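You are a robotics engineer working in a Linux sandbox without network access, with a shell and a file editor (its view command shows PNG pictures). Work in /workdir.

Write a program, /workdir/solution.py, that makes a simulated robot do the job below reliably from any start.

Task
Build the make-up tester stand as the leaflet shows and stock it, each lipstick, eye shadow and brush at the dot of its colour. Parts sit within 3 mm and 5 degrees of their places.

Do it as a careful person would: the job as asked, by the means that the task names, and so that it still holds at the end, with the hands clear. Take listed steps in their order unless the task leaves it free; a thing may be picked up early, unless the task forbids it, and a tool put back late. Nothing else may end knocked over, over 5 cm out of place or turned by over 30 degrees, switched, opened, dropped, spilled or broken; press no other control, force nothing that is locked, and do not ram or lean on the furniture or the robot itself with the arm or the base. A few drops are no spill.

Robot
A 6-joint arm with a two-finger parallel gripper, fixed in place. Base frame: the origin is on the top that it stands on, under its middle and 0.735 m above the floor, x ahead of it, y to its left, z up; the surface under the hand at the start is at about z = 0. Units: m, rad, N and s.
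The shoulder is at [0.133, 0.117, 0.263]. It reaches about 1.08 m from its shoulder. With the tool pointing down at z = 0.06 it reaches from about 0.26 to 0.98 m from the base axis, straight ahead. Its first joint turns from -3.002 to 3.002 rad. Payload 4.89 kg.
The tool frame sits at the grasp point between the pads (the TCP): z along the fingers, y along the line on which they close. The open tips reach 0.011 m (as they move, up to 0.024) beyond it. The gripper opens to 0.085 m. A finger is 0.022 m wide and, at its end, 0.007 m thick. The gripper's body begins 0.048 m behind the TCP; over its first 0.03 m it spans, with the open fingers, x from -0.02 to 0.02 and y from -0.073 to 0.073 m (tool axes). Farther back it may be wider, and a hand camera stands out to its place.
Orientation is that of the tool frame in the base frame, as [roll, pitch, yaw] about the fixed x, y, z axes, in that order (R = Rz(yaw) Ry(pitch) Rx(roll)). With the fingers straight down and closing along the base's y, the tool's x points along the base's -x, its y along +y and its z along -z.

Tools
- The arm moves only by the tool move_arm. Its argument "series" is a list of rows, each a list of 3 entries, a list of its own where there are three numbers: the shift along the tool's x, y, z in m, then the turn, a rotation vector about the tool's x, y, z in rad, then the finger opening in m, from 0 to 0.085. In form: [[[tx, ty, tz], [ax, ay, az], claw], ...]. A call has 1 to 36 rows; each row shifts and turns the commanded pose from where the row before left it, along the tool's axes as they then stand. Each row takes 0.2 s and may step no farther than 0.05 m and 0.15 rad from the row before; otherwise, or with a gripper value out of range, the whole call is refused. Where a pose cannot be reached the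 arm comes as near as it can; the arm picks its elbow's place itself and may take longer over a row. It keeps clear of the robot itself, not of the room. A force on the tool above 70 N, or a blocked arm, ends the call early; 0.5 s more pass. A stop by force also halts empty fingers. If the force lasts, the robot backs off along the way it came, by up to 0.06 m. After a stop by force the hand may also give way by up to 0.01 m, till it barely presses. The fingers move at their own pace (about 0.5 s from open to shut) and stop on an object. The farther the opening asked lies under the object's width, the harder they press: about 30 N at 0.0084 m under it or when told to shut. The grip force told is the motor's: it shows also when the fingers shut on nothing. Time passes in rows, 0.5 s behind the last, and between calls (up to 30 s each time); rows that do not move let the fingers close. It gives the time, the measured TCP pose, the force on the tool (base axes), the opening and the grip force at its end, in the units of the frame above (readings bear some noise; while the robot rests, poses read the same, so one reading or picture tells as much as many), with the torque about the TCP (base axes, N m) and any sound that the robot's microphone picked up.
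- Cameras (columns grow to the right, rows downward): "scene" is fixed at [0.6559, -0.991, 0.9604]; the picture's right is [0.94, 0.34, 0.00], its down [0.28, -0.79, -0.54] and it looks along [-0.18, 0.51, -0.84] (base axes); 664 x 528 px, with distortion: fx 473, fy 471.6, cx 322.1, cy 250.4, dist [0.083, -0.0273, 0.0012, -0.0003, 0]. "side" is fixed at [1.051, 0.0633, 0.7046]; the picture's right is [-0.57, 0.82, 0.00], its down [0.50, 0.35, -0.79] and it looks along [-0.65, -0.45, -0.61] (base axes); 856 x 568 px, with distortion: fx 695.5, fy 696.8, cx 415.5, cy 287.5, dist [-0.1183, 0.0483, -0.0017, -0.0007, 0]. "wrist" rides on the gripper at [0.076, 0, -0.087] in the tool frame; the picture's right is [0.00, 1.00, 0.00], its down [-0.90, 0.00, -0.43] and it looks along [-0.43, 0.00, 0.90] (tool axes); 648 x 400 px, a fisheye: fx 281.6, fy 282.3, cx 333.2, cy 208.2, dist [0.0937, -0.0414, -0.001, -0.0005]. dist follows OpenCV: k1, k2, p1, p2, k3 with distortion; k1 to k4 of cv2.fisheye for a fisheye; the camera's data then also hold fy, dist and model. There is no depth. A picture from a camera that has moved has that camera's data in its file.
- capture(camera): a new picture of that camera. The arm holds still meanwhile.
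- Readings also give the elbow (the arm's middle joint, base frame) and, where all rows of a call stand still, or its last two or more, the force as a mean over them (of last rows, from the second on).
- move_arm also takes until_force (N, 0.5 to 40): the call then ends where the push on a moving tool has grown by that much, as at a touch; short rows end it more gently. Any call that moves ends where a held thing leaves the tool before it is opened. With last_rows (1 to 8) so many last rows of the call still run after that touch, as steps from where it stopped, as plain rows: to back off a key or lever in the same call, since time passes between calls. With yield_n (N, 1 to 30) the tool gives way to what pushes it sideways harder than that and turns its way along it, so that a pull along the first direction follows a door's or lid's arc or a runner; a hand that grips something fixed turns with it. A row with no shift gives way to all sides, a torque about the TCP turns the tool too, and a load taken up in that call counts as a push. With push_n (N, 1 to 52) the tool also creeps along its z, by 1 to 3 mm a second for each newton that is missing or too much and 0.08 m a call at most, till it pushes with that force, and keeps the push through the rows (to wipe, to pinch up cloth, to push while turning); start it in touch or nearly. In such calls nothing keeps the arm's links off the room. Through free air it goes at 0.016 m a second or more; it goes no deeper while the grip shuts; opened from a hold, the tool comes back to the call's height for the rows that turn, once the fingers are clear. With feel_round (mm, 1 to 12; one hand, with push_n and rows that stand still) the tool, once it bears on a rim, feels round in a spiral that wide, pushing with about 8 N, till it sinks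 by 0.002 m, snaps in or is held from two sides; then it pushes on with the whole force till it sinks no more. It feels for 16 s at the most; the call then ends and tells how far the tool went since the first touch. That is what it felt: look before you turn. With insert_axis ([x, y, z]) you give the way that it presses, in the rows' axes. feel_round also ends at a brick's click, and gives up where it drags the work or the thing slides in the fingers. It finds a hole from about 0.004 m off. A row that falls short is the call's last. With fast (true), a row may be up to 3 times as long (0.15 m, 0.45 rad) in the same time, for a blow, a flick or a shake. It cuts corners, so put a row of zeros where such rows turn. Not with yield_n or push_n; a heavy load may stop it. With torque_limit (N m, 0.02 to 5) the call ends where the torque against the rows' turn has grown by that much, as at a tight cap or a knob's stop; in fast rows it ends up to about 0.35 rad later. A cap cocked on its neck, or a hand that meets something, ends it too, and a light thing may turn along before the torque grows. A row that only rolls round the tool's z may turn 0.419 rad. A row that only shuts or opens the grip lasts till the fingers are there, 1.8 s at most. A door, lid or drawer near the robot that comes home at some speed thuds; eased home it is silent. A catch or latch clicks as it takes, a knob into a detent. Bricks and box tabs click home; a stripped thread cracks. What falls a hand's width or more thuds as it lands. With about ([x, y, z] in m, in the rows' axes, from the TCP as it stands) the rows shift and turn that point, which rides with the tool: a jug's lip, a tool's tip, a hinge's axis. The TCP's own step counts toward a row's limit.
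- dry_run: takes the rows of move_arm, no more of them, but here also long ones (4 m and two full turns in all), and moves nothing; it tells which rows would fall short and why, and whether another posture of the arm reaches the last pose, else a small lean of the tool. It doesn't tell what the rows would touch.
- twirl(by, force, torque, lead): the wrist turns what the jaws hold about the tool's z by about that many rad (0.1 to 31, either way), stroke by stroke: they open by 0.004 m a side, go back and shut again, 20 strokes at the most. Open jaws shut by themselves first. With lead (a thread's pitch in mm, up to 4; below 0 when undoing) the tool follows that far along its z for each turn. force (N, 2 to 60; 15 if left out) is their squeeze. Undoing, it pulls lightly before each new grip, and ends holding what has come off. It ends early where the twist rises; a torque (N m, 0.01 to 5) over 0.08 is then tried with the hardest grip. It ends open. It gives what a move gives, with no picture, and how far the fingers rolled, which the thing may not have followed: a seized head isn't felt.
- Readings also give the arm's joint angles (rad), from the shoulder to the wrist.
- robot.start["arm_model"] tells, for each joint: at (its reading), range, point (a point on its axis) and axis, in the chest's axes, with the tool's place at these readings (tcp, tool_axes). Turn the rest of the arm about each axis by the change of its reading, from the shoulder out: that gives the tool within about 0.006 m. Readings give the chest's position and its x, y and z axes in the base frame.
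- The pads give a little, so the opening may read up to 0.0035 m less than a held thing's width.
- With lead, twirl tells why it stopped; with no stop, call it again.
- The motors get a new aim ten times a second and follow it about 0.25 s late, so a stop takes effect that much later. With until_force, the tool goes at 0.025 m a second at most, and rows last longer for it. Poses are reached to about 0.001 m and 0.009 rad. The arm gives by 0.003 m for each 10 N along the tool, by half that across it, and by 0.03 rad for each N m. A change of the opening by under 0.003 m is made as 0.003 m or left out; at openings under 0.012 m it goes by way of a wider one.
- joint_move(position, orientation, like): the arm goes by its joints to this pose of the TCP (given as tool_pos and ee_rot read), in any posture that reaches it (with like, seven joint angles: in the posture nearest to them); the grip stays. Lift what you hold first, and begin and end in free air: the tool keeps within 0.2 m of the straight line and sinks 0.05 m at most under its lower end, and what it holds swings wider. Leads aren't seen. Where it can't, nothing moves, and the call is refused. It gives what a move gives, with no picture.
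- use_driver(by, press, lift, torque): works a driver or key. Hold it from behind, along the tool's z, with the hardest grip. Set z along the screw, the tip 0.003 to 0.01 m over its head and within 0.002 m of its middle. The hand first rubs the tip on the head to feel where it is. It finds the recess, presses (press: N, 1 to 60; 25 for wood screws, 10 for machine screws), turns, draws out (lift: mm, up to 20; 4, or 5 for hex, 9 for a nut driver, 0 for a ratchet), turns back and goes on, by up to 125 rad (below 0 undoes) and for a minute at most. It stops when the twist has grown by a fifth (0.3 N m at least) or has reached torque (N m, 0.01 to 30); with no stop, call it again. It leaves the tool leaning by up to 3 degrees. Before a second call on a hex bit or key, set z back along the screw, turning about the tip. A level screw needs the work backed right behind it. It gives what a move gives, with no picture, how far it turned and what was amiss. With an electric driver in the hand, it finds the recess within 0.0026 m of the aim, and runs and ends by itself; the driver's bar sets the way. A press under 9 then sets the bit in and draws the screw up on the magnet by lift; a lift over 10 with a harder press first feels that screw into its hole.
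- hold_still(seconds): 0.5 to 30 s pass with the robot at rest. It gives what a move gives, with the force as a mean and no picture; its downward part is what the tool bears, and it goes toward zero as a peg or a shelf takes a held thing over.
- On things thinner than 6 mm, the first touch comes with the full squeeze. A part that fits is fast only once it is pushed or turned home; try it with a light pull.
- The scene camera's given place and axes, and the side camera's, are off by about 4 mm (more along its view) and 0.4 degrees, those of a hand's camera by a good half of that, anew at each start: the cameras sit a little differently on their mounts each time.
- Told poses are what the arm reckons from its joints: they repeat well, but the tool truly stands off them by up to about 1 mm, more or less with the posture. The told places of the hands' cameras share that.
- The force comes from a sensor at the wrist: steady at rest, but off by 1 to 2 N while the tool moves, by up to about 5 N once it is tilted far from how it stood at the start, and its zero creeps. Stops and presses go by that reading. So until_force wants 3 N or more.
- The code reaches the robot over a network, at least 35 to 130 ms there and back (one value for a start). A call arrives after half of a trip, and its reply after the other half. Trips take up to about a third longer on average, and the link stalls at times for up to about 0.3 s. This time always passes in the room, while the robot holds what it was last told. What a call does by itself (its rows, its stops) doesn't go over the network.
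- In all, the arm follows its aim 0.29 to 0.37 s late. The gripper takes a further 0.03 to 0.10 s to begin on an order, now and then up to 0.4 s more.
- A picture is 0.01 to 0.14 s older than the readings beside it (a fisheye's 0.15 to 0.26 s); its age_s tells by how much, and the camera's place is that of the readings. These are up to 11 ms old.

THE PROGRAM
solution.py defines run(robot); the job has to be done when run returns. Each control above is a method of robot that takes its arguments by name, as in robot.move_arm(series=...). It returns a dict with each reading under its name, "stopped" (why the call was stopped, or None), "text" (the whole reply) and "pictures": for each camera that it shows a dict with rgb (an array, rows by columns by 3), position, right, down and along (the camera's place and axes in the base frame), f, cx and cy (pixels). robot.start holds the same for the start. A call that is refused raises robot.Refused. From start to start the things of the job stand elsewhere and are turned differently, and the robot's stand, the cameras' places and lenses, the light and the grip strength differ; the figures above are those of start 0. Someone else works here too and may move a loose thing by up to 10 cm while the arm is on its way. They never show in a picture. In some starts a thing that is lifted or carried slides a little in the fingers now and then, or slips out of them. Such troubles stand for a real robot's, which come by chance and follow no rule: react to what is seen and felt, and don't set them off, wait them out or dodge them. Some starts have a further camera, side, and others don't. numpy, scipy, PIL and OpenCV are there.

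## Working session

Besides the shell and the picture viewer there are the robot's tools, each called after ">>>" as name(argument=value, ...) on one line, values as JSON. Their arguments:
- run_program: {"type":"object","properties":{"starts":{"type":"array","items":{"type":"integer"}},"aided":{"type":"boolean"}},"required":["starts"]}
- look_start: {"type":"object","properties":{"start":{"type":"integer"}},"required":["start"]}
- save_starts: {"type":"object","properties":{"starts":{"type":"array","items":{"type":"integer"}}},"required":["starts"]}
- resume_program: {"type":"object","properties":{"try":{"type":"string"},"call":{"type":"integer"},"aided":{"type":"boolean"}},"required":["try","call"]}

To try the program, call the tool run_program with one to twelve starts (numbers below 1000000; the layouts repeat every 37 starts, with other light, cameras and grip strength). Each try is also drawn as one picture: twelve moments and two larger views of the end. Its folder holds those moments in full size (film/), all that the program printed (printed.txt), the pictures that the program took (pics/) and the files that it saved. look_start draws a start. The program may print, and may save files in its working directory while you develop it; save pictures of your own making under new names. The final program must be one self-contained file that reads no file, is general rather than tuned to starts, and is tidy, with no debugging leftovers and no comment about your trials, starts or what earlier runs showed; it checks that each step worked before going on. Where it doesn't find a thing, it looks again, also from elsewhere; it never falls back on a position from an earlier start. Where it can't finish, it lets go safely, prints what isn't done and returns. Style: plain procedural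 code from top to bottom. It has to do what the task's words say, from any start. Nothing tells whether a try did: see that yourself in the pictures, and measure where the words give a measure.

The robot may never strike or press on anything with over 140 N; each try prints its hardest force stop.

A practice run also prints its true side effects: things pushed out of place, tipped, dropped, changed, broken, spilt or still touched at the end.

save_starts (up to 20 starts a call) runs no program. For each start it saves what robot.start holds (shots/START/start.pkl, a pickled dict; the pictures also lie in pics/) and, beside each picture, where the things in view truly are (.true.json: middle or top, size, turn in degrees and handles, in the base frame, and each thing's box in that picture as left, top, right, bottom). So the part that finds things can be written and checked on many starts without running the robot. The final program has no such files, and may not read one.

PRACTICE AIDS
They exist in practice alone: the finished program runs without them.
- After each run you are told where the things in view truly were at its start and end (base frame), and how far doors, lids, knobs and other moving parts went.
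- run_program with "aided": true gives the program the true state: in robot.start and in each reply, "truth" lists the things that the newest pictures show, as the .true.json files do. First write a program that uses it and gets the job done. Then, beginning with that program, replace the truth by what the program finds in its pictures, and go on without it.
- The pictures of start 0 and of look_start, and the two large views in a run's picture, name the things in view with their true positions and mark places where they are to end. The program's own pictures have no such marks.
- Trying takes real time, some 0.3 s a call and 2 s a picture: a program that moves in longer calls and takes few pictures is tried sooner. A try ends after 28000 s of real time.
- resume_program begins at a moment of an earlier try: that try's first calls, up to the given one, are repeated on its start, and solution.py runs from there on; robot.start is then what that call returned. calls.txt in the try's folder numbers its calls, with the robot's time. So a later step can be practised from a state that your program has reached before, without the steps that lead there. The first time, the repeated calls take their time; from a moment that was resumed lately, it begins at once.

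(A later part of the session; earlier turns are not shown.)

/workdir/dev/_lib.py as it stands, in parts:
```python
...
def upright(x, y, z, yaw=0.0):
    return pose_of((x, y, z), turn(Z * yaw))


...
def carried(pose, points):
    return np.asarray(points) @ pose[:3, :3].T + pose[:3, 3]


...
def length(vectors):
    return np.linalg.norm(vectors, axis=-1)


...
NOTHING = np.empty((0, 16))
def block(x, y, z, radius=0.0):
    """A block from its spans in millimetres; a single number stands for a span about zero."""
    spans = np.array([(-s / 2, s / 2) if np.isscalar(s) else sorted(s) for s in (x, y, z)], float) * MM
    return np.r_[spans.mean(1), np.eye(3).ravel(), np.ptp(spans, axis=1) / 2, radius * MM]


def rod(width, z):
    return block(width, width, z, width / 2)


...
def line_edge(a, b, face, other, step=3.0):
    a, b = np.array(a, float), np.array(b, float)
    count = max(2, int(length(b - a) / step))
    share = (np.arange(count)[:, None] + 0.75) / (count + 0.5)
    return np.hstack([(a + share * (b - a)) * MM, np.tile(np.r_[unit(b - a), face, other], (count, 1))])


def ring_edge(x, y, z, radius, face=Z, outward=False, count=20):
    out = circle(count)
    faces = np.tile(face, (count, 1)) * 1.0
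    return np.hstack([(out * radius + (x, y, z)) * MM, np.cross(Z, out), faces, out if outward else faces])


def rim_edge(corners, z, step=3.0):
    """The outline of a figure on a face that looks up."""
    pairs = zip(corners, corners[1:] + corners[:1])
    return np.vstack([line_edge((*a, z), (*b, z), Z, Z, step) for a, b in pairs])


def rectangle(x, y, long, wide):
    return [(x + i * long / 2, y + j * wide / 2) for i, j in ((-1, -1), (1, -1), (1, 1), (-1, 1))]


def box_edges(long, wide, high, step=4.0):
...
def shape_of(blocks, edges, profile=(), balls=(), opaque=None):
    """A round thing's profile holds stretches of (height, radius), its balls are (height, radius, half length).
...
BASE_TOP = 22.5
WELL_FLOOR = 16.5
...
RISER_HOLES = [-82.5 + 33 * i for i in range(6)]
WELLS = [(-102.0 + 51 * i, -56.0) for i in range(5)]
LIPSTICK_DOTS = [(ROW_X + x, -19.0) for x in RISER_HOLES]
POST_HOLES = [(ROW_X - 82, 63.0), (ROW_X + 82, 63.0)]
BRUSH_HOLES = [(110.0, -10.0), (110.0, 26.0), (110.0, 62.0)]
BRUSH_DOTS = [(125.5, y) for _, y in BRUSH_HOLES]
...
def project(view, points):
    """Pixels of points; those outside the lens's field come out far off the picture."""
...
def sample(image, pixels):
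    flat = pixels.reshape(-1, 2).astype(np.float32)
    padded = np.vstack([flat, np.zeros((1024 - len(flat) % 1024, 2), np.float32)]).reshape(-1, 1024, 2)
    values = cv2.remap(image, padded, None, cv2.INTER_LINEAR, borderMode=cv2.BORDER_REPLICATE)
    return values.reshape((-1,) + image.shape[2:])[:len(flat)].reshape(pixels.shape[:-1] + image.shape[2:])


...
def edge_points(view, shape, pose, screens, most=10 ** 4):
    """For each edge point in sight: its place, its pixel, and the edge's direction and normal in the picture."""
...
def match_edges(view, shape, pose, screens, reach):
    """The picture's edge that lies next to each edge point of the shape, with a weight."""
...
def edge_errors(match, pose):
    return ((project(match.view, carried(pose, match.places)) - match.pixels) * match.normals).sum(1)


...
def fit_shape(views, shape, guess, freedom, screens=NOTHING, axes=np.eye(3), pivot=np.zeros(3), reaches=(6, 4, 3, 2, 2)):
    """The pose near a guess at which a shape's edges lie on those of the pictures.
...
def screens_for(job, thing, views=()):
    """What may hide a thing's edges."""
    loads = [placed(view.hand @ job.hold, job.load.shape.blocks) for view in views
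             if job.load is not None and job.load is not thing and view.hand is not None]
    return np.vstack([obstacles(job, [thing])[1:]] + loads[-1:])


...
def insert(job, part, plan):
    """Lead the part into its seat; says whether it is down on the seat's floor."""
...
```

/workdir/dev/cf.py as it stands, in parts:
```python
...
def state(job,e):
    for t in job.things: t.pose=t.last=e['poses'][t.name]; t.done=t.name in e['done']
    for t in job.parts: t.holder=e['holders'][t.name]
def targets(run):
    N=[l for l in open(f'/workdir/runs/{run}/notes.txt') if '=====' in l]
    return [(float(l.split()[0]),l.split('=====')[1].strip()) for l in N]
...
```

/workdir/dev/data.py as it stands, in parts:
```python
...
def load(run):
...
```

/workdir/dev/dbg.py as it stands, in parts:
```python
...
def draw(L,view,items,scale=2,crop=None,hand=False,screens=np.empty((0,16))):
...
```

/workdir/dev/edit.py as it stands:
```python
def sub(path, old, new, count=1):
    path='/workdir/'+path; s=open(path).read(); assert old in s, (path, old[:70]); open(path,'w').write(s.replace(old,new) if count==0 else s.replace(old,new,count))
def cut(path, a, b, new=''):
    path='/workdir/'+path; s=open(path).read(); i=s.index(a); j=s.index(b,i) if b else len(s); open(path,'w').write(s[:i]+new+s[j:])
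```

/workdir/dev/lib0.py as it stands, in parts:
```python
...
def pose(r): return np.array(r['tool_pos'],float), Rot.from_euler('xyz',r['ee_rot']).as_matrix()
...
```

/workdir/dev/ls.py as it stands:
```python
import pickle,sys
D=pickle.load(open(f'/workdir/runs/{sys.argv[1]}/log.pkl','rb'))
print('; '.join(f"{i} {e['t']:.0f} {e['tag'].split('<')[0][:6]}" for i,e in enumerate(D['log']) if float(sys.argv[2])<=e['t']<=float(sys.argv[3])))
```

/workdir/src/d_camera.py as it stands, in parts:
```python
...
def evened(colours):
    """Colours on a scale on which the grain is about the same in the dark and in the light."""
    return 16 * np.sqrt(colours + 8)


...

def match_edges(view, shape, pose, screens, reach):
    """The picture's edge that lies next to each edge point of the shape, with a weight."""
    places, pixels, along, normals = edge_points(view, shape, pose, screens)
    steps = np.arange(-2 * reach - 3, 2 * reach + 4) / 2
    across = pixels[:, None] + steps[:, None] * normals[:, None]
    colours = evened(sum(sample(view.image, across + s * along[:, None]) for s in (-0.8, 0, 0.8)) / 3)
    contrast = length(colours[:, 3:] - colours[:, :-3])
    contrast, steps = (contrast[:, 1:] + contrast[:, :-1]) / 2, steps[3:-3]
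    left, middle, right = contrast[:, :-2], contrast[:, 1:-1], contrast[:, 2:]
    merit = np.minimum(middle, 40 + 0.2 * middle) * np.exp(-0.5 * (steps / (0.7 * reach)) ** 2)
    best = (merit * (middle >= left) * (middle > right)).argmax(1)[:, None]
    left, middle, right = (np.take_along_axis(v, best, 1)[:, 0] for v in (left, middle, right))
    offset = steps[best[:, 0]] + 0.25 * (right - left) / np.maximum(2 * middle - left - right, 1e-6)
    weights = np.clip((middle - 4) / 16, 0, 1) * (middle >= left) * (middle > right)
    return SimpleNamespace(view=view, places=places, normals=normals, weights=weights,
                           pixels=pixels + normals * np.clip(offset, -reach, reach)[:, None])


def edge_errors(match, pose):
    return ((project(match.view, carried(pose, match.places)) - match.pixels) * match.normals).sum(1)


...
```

View /workdir/v/a.png

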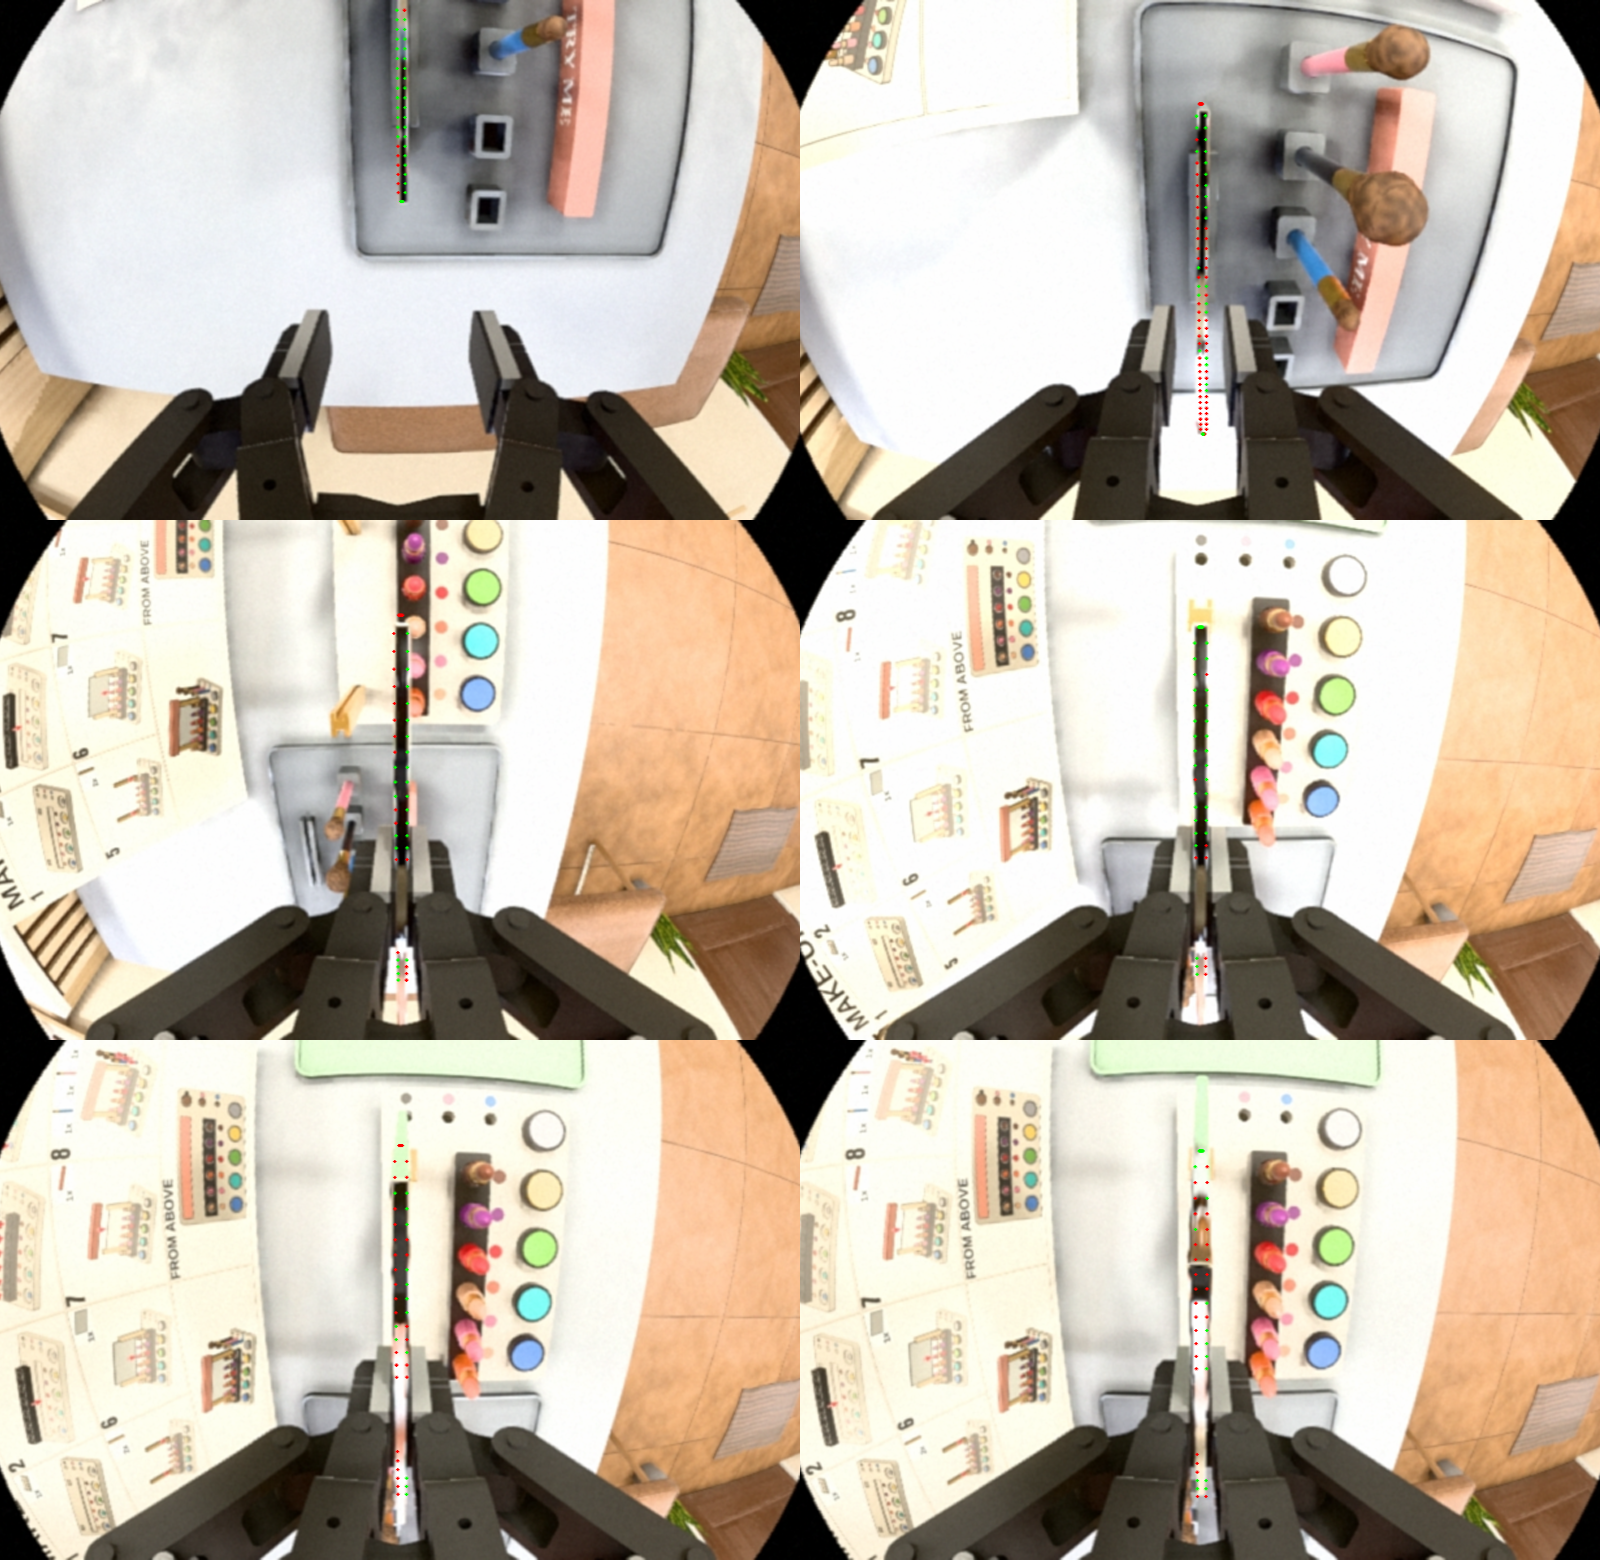

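```bash
cd /workdir; grep -h -E "grip None" runs/011_start0/notes.txt | tail -6 | awk '{print $7,$8}' | tr '\n' ';'; cat > dev/br.py <<'E'
from data import *
from cf import state
job,D,V=load('011_start0'); ims=[]
for name,ii,xy in (('eye brush',[104,105],(.354,-.797)),('blush brush',[110,111],(.358,-.697)),('bronzer brush',[117,118],(.356,-.747))):
    t=[x for x in job.things if x.name==name][0]; state(job,D['log'][ii[0]])
    f=fit_shape([V[i] for i in ii],t.shape,upright(*xy,.0045),[.003,.003,1e-4,.01,.01,1e-4],screens_for(job,t),reaches=(6,4,3,2))
    print(f.pose[:3,3],f.pose[:2,2],f.share)
    ims.append(np.vstack([draw(L,V[i],[(t.shape,f.pose)],3,(600,600)) for i in ii]))
cv2.imwrite('/workdir/v/a.png',np.hstack(ims))
E
python3 dev/br.py
```

```text
0.0041 26.7;0.0228 27.8;0.0103 30.1;0.0103 29.6;0.0103 29.4;0.0103 29.7;[ 0.35538831 -0.79768717  0.00449277] [-0.00924931  0.00330598] 0.7992126
[ 0.35756647 -0.69864352  0.00449333] [-0.00266017  0.00165962] 0.8830645
[ 0.35556762 -0.74819209  0.00450097] [ 0.00198226 -0.00384314] 0.56894535
```

View /workdir/v/a.png

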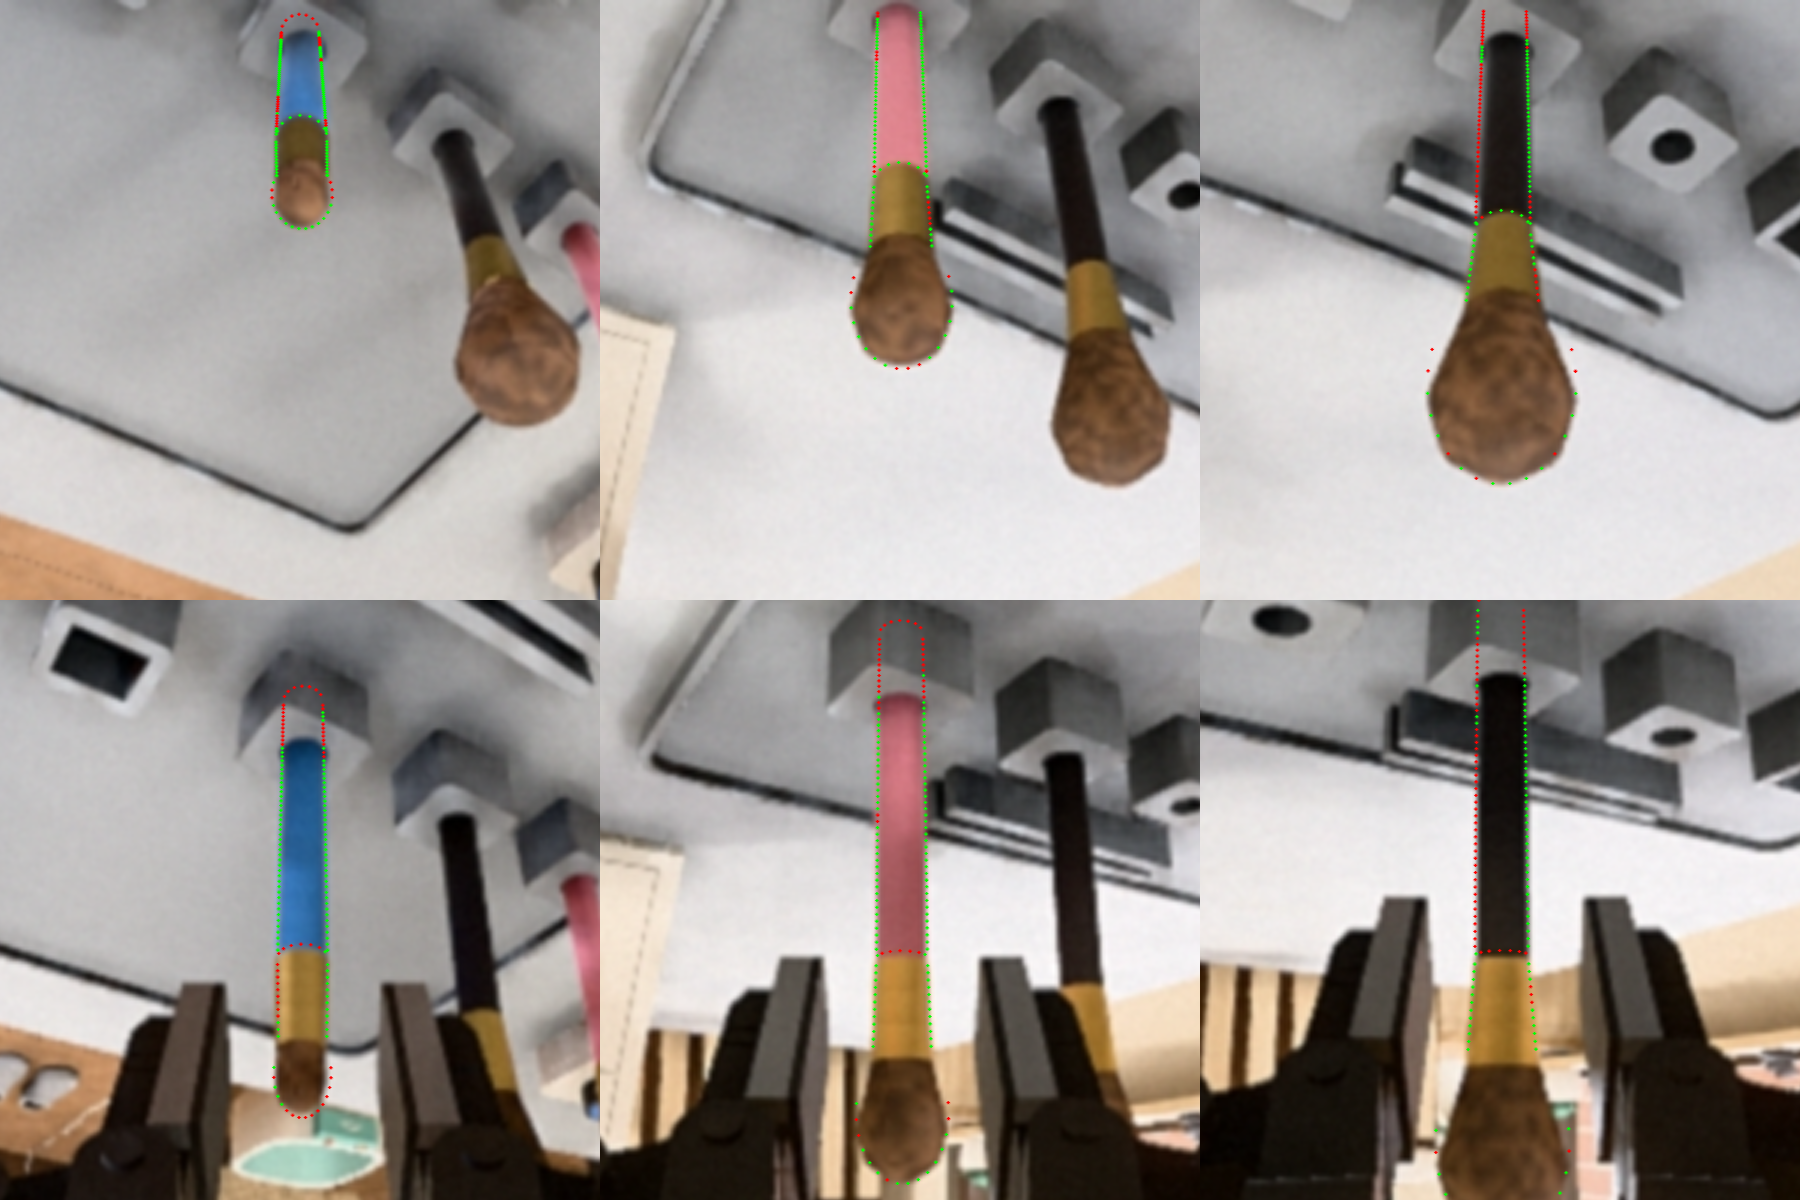

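```bash
cd /workdir; cat > dev/dims2.py <<'E'
from data import *
from cf import state
import multiprocessing as mp
def brush(p):
    r,z1,z2,rf,zc,rb,hb=p
    edges=[ring_edge(0,0,z1,r,0*Z,True,16),ring_edge(0,0,z2,rf,0*Z,True,16)]
    stem=[rod(2*r,(0,84)),rod(2*rf,(84,102))]
    return shape_of(stem,edges,[[(22,r),(z1-1,r)],[(z1+1,r),(z2-1,rf)],[(z2+1,rf+.2),(zc-3,rb*.93)]],[(zc,rb,hb)],stem+[rod(1.6*rb,(zc-.6*hb,zc+.6*hb))])
def box(p): return shape_of([block(p[0],p[1],(0,p[2]))],[box_edges(*p)])
JOBS={'eye brush':(brush,[4.9,81,100,4.6,108,5,7],[('011_start0',[104,105],(.354,-.797,.0045,0)),('011_start0',[108,109],(.416,-.346,.005,0))]),
'blush brush':(brush,[4.9,81,100,5.7,115,8.8,10],[('011_start0',[110,111],(.358,-.697,.0045,0)),('011_start0',[115,116],(.381,-.346,.005,0))]),
'bronzer brush':(brush,[4.9,81,100,6.5,121,12.3,13],[('011_start0',[117,118],(.356,-.747,.0045,0)),('011_start0',[129,130],(.344,-.347,.005,0)),('011_start0',[126,127],(.344,-.347,.005,0))]),
'mirror':(box,[154.7,3.6,103.4],[('011_start0',[88,89],None),('011_start7',[116,117],None),('011_start0',[93,94,95,96],None),('011_start0',[4,5,6],None),('011_start7',[4,5,6],None),('010_start12',[4,5,6],None)]),
'header':(box,[199,22.6,34],[('011_start0',[97,98],None),('011_start0',[102,103],None),('011_start0',[4,5,6],None),('011_start7',[4,5,6],None),('010_start12',[4,5,6],None)])}
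def one(name):
    mk,p,sets=JOBS[name]; p=np.array(p,float); S=[]
    for run,ii,g in sets:
        job,D,V=load(run); t=[x for x in job.things if x.name==name][0]; state(job,D['log'][max(ii[-1]+1 if ii[-1]+1<len(D['log']) else ii[-1],12)])
        if g is None and job.load is None and D['log'][ii[-1]+1]['load']==name: pass
        pose=upright(*g) if g else t.pose; S.append([[V[i] for i in ii],pose,screens_for(job,t)])
    fr=[.003,.003,1e-4 if g else .002,.01,.01,1e-4 if g else .02]
    def score(p,keep=False,reaches=(2,2)):
        sh=mk(p); tot=[]
        for s in S:
            f=fit_shape(s[0],sh,s[1],fr,s[2],reaches=reaches)
            if keep: s[1]=f.pose
            for v in s[0]:
                m=match_edges(v,sh,f.pose,s[2],2)
                if len(m.weights)>10: tot.append(np.mean(np.minimum(1,2*m.weights)*np.exp(-.5*(edge_errors(m,f.pose)/.5)**2)))
        return np.mean(tot)
    score(p,True,(6,4,3,2)); best=first=score(p,True)
    for st in (1,.5,.5,.25):
        for k in range(len(p)):
            for sg in(1,-1):
                for _ in range(4):
                    q=p.copy(); q[k]+=sg*st*(.4 if p[k]<13 else 1); sc=score(q)
                    if sc<=best: break
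                    p,best=q,sc
        best=score(p,True)
    print(name,p.round(2),round(first,2),round(best,2),[(round(s[1][2,3]*1000,1),s[1][:2,2].round(3).tolist()) for s in S],flush=True)
mp.Pool(2).map(one,list(JOBS),1)
E
python3 dev/ls.py 011_start0 0 80; python3 dev/dims2.py
```

```text
0 0 find_f; 1 0 find_f; 2 12 view_f; 3 15 view_f; 4 15 find_f; 5 20 view_f; 6 24 view_f; 7 32 view_f; 8 35 view_f; 9 48 view_f; 10 51 view_f; 11 55 view_f; 12 68 view_f; 13 71 view_f; 14 76 view_f
eye brush [  4.9   81.   101.75   5.2  108.     5.     6.3 ] 0.56 0.59 [(np.float64(4.5), [0.002, 0.009]), (np.float64(5.0), [0.003, -0.003])]
blush brush [  5.3   81.75 102.     6.1  115.     8.6   10.  ] 0.51 0.65 [(np.float64(4.4), [0.002, 0.003]), (np.float64(5.0), [0.004, 0.002])]
bronzer brush [  4.5   80.75 101.5    6.9  120.    12.1   14.25] 0.56 0.71 [(np.float64(4.5), [-0.007, -0.002]), (np.float64(4.9), [-0.003, 0.001]), (np.float64(5.0), [0.002, -0.004])]
mirror [153.2    3.6  103.15] 0.58 0.61 [(np.float64(3.3), [-0.03, -0.002]), (np.float64(2.6), [-0.025, 0.014]), (np.float64(22.2), [0.002, -0.002]), (np.float64(1.6), [0.002, -0.006]), (np.float64(3.3), [-0.026, 0.003]), (np.float64(4.6), [-0.022, -0.004])]multiprocessing.pool.RemoteTraceback: 
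"""
Traceback (most recent call last):
  File "/workdir/dev/dims2.py", line 31, in one
    score(p,True,(6,4,3,2)); best=first=score(p,True)
    ~~~~~^^^^^^^^^^^^^^^^^^
  File "/workdir/dev/dims2.py", line 25, in score
    f=fit_shape(s[0],sh,s[1],fr,s[2],reaches=reaches)
  File "/workdir/dev/_lib.py", line 609, in fit_shape
    matches = [match_edges(v, shape, nudged(guess, change * freedom, axes, pivot), screens, reach) for v in views]
                                     ~~~~~~^^^^^^^^^^^^^^^^^^^^^^^^^^^^^^^^^^^^^^
  File "/workdir/dev/_lib.py", line 577, in nudged
    spin, centre = turn(axes @ change[3:]), carried(pose, pivot)
                                            ~~~~~~~^^^^^^^^^^^^^
  File "/workdir/dev/_lib.py", line 52, in carried
    return np.asarray(points) @ pose[:3, :3].T + pose[:3, 3]
                                ~~~~^^^^^^^^
TypeError: 'NoneType' object is not subscriptable
"""

The above exception was the direct cause of the following exception:

Traceback (most recent call last):
  File "/workdir/dev/dims2.py", line 41, in <module>
    mp.Pool(2).map(one,list(JOBS),1)
    ~~~~~~~~~~~~~~^^^^^^^^^^^^^^^^^^
TypeError: 'NoneType' object is not subscriptable
```

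```bash
cd /workdir; cat > dev/bias.py <<'E'
from data import *
from cf import state
job,D,V=load('011_start0')
def width(v,pose,z0,z1,r,p):
    sh=shape_of([rod(1,(0,1))],[np.zeros((0,12))],[[(z0,r),(z1,r)]],opaque=NOTHING)
    pl,px,al,no=edge_points(v,sh,pose,NOTHING); ax=project(v,carried(pose,pl*(0,0,1))); out=no*np.sign(((px-ax)*no).sum(1))[:,None]
    st=np.arange(-3,3.01,.1); c=sample(v.image,px[:,None]+st[:,None]*out[:,None]); c=(c+8)**p
    g=length(c[:,15:]-c[:,:-15]); o=st[7:-8][g.argmax(1)]+.05; R=np.abs(((px-ax)*no).sum(1)); h=len(o)//2
    return round(float(r*(1+(np.median(o[:h])+np.median(o[h:]))/2/R.mean())*2),2)
for name,ii,xy in (('eye brush',[104,105],(.3554,-.7977)),('blush brush',[110,111],(.3576,-.6986)),('bronzer brush',[117,118],(.3556,-.7482))):
    for i in ii:
        t=[x for x in job.things if x.name==name][0]
        f=fit_shape([V[i]],t.shape,upright(*xy,.0045),[.001,.001,1e-4,.01,.01,1e-4],reaches=(6,4,3,2))
        print(name,i,[width(V[i],f.pose,30,75,5,p) for p in(.5,1,1.5,2.2,3)])
E
python3 dev/bias.py
```

```text
eye brush 104 [9.66, 10.0, 10.17, 10.21, 10.45]
eye brush 105 [9.73, 10.07, 10.41, 10.61, 10.75]
blush brush 110 [10.87, 10.91, 10.84, 10.81, 10.74]
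blush brush 111 [10.13, 10.39, 10.39, 10.45, 10.48]
bronzer brush 117 [9.32, 9.66, 9.94, 10.19, 10.5]
bronzer brush 118 [9.48, 10.0, 10.31, 10.77, 11.01]
```

```bash
cd /workdir; cat > /tmp/e.py <<'E'
import sys; sys.path.insert(0,'/workdir/dev')
from edit import *
cut('src/d_camera.py','def match_edges','def edge_errors','''def contrast_along(profiles):
    contrast = length(profiles[:, 3:] - profiles[:, :-3])
    return (contrast[:, 1:] + contrast[:, :-1]) / 2


def match_edges(view, shape, pose, screens, reach):
    """The picture's edge that lies next to each edge point of the shape, with a weight."""
    places, pixels, along, normals = edge_points(view, shape, pose, screens)
    steps = np.arange(-2 * reach - 3, 2 * reach + 4) / 2
    across = pixels[:, None] + steps[:, None] * normals[:, None]
    colours = sum(sample(view.image, across + s * along[:, None]) for s in (-0.8, 0, 0.8)) / 3
    contrast, steps, rows = contrast_along(evened(colours)), steps[3:-3], np.arange(len(places))
    peaks = contrast[:, 1:-1] * (contrast[:, 1:-1] >= contrast[:, :-2]) * (contrast[:, 1:-1] > contrast[:, 2:])
    best = (np.minimum(peaks, 40 + 0.2 * peaks) * np.exp(-0.5 * (steps / (0.7 * reach)) ** 2)).argmax(1)
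    weights = np.clip((peaks[rows, best] - 4) / 16, 0, 1)
    # On the evened scale an edge seems shifted towards its dark side, so its place is taken on a steeper scale.
    contrast = contrast_along((colours + 8) ** 1.5)
    best = (contrast[:, 1:-1] * (np.abs(steps - steps[best, None]) < 0.6)).argmax(1)
    left, middle, right = (contrast[rows, best + i] for i in range(3))
    offset = steps[best] + np.clip(0.25 * (right - left) / np.maximum(2 * middle - left - right, 1e-6), -0.4, 0.4)
    return SimpleNamespace(view=view, places=places, normals=normals, weights=weights,
                           pixels=pixels + normals * offset[:, None])


''')
cut('dev/dims2.py',"JOBS=","def one",'''def lip(p):
    r,z1,r2,z2,r3,zc,hb=p
    edges=[ring_edge(0,0,0,r,-Z,True),ring_edge(0,0,z1,r,Z,True),ring_edge(0,0,z1,r2,0*Z,True),ring_edge(0,0,z2,r2,Z,True),ring_edge(0,0,z2,r3,0*Z,True)]
    case=[rod(17.6,(0,40)),rod(14.6,(40,52.5))]
    return shape_of(case,edges,[[(1,r),(39,r)],[(41,r2),(52,r2)],[(53,r3),(61,r3)]],[(zc,r3,hb)],case+[rod(12,(52.5,65))])
def sha(p):
    r,z,ri,zi=p
    return shape_of([rod(36,(0,18))],[ring_edge(0,0,0,r,-Z,True,36),ring_edge(0,0,z,r,Z,True,48),ring_edge(0,0,zi,ri,count=48)],[[(1,r),(16.5,r)]])
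def post(p):
    a,b,c,g,H=p; side=[(a,-b),(a,-g),(c,-g),(c,g),(a,g),(a,b)]
    return shape_of([block(18,14,(0,134))],[rim_edge(side+[(-x,-y) for x,y in side],H,1.0)]+[line_edge((a*i,b*j,24),(a*i,b*j,132),X*i,Y*j,4) for i in(-1,1) for j in(-1,1)])
def ris(p): return shape_of([block(200,30,(0,28))],[ring_edge(x,0,p[3],p[4],count=24) for x in RISER_HOLES]+[box_edges(*p[:3])])
def bas(p):
    e=[ring_edge(x,y,BASE_TOP,p[0]) for x,y in LIPSTICK_DOTS]+[ring_edge(x,y,WELL_FLOOR,p[1]) for x,y in WELLS[:4]]+[ring_edge(x,y,BASE_TOP,p[2]) for x,y in BRUSH_DOTS]+[ring_edge(x,y,BASE_TOP,p[3]) for x,y in BRUSH_HOLES]+[rim_edge(rectangle(x,y,p[4],p[5]),BASE_TOP,2.0) for x,y in POST_HOLES]
    return shape_of([block(270,164,(0,BASE_TOP),10)],e,opaque=NOTHING)
def pairs(name,z=None):
    from cf import targets
    out=[]
    for run in('011_start0','011_start7','010_start12'):
        D=pickle.load(open(f'/workdir/runs/{run}/log.pkl','rb')); T=targets(run)
        for i,e in enumerate(D['log'][:-2]):
            if e['tag'].startswith('come') and D['log'][i-1]['tag'].startswith('side') and D['log'][i+1]['load']==name and [n for t,n in T if t<e['t']][-1]==name: out.append((run,[i-1,i],z))
    return out
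JOBS={'eye brush':(brush,[5.15,81,101.5,5.2,108,5,6.3],[('011_start0',[104,105],(.354,-.797,.0045,0)),('011_start0',[108,109],(.416,-.346,.005,0))]),
'blush brush':(brush,[5.15,81,101.5,6.1,115,8.8,10],[('011_start0',[110,111],(.358,-.697,.0045,0)),('011_start0',[115,116],(.381,-.346,.005,0))]),
'bronzer brush':(brush,[5.15,81,101.5,7,120,12.3,14],[('011_start0',[117,118],(.356,-.747,.0045,0)),('011_start0',[129,130],(.344,-.347,.005,0)),('011_start0',[126,127],(.344,-.347,.005,0))]),
'mirror':(box,[154,4,103.4],[('011_start0',[88,89],None),('011_start7',[116,117],None),('011_start0',[93,94,95,96],None),('011_start0',[9,10,11],None)]),
'header':(box,[199,22.6,34],[('011_start0',[97,98],None),('011_start0',[102,103],None),('011_start0',[9,10,11],None)]),
'red lipstick':(lip,[8.7,40.3,7.2,52.5,6,61.5,9.9],pairs('red lipstick')),'beige lipstick':(lip,[8.7,40.3,7.2,52.5,6,61.5,9.9],pairs('beige lipstick')),'purple lipstick':(lip,[8.7,40.3,7.2,52.5,6,61.5,9.9],pairs('purple lipstick')),
'blue eye shadow':(sha,[17.7,17.2,15.2,17.4],pairs('blue eye shadow')),'yellow eye shadow':(sha,[17.7,17.2,15.2,17.4],pairs('yellow eye shadow')),
'left post':(post,[9,6.6,4,2.65,134.2],pairs('left post')),'riser':(ris,[199,29.4,27.3,27.5,9.3],pairs('riser')),
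'base':(bas,[6,7.8,4.9,5.6,18.4,14.4],[('011_start0',[i],None) for i in(5,6,7,8)]+[('011_start7',[i],None) for i in(3,4,5)])}
''')
sub('dev/dims2.py',"ii[-1],12)","ii[-1],15)")
sub('dev/dims2.py',"1e-4 if g else .002,.01,.01,1e-4 if g else .02]","1e-4 if g or name=='base' else .002,*[.01 if t.kind in('brush','mirror','post') else 1e-4]*2,.02 if t.period else 1e-4]")
sub('dev/dims2.py',"[(round(s[1][2,3]*1000,1),s[1][:2,2].round(3).tolist()) for s in S]","[float(round(s[1][2,3]*1000,1)) for s in S]")
sub('dev/dims2.py',"job,D,V=load(run);","job,D,V=load(run); ")
E
python3 /tmp/e.py; sed -i "s/state(job,D\['log'\]\[max(ii\[-1\]+1 if ii\[-1\]+1<len(D\['log'\]) else ii\[-1\],15)\])/state(job,D['log'][max(min(ii[-1]+1,len(D['log'])-1),15 if name!='base' else 9)])/" dev/dims2.py; time python3 dev/dims2.py 2>&1 | tail -16
```

```text
eye brush [  5.15  81.25 101.5    5.   108.     5.1    6.3 ] 0.68 0.68 [4.5, 5.1]
blush brush [  5.35  81.25 101.5    6.2  115.     8.8    9.8 ] 0.7 0.75 [4.4, 5.1]
mirror [154.    3.4 104.4] 0.57 0.6 [2.0, 1.3, 21.6, 1.0]
bronzer brush [  4.75  81.   101.5    7.2  120.    12.3   14.  ] 0.63 0.68 [4.5, 5.0, 5.0]
header [200.25  23.1   30.75] 0.73 0.84 [4.8, 127.8, 4.5]
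red lipstick [ 8.5 41.3  7.1 53.5  5.8 63.   9.7] 0.63 0.67 [2.9, 2.9]
beige lipstick [ 8.7  40.3   7.3  52.5   5.9  61.25 10.5 ] 0.55 0.55 [3.8, 4.2, 3.8]
purple lipstick [ 8.6  39.8   7.   51.75  5.6  61.5  10.1 ] 0.53 0.59 [4.4, 4.6]
blue eye shadow [17.95 16.95 15.2  17.4 ] 0.72 0.79 [3.9, 4.0]
yellow eye shadow [17.95 17.7  15.2  18.4 ] 0.73 0.79 [3.5, 3.4]
left post [  8.8    6.8    3.9    2.85 134.7 ] 0.6 0.66 [4.5, 4.0]
riser [200.    29.9   27.05  27.5    9.5 ] 0.64 0.72 [4.1, 3.9, 16.7]
base [ 6.1   7.8   4.8   5.4  18.15 13.9 ] 0.89 0.92 [-0.2, 0.1, 0.0, -0.1, 0.1, 0.0, 0.0]
real	0m19.847s
user	0m35.407s
sys	0m0.356s
```

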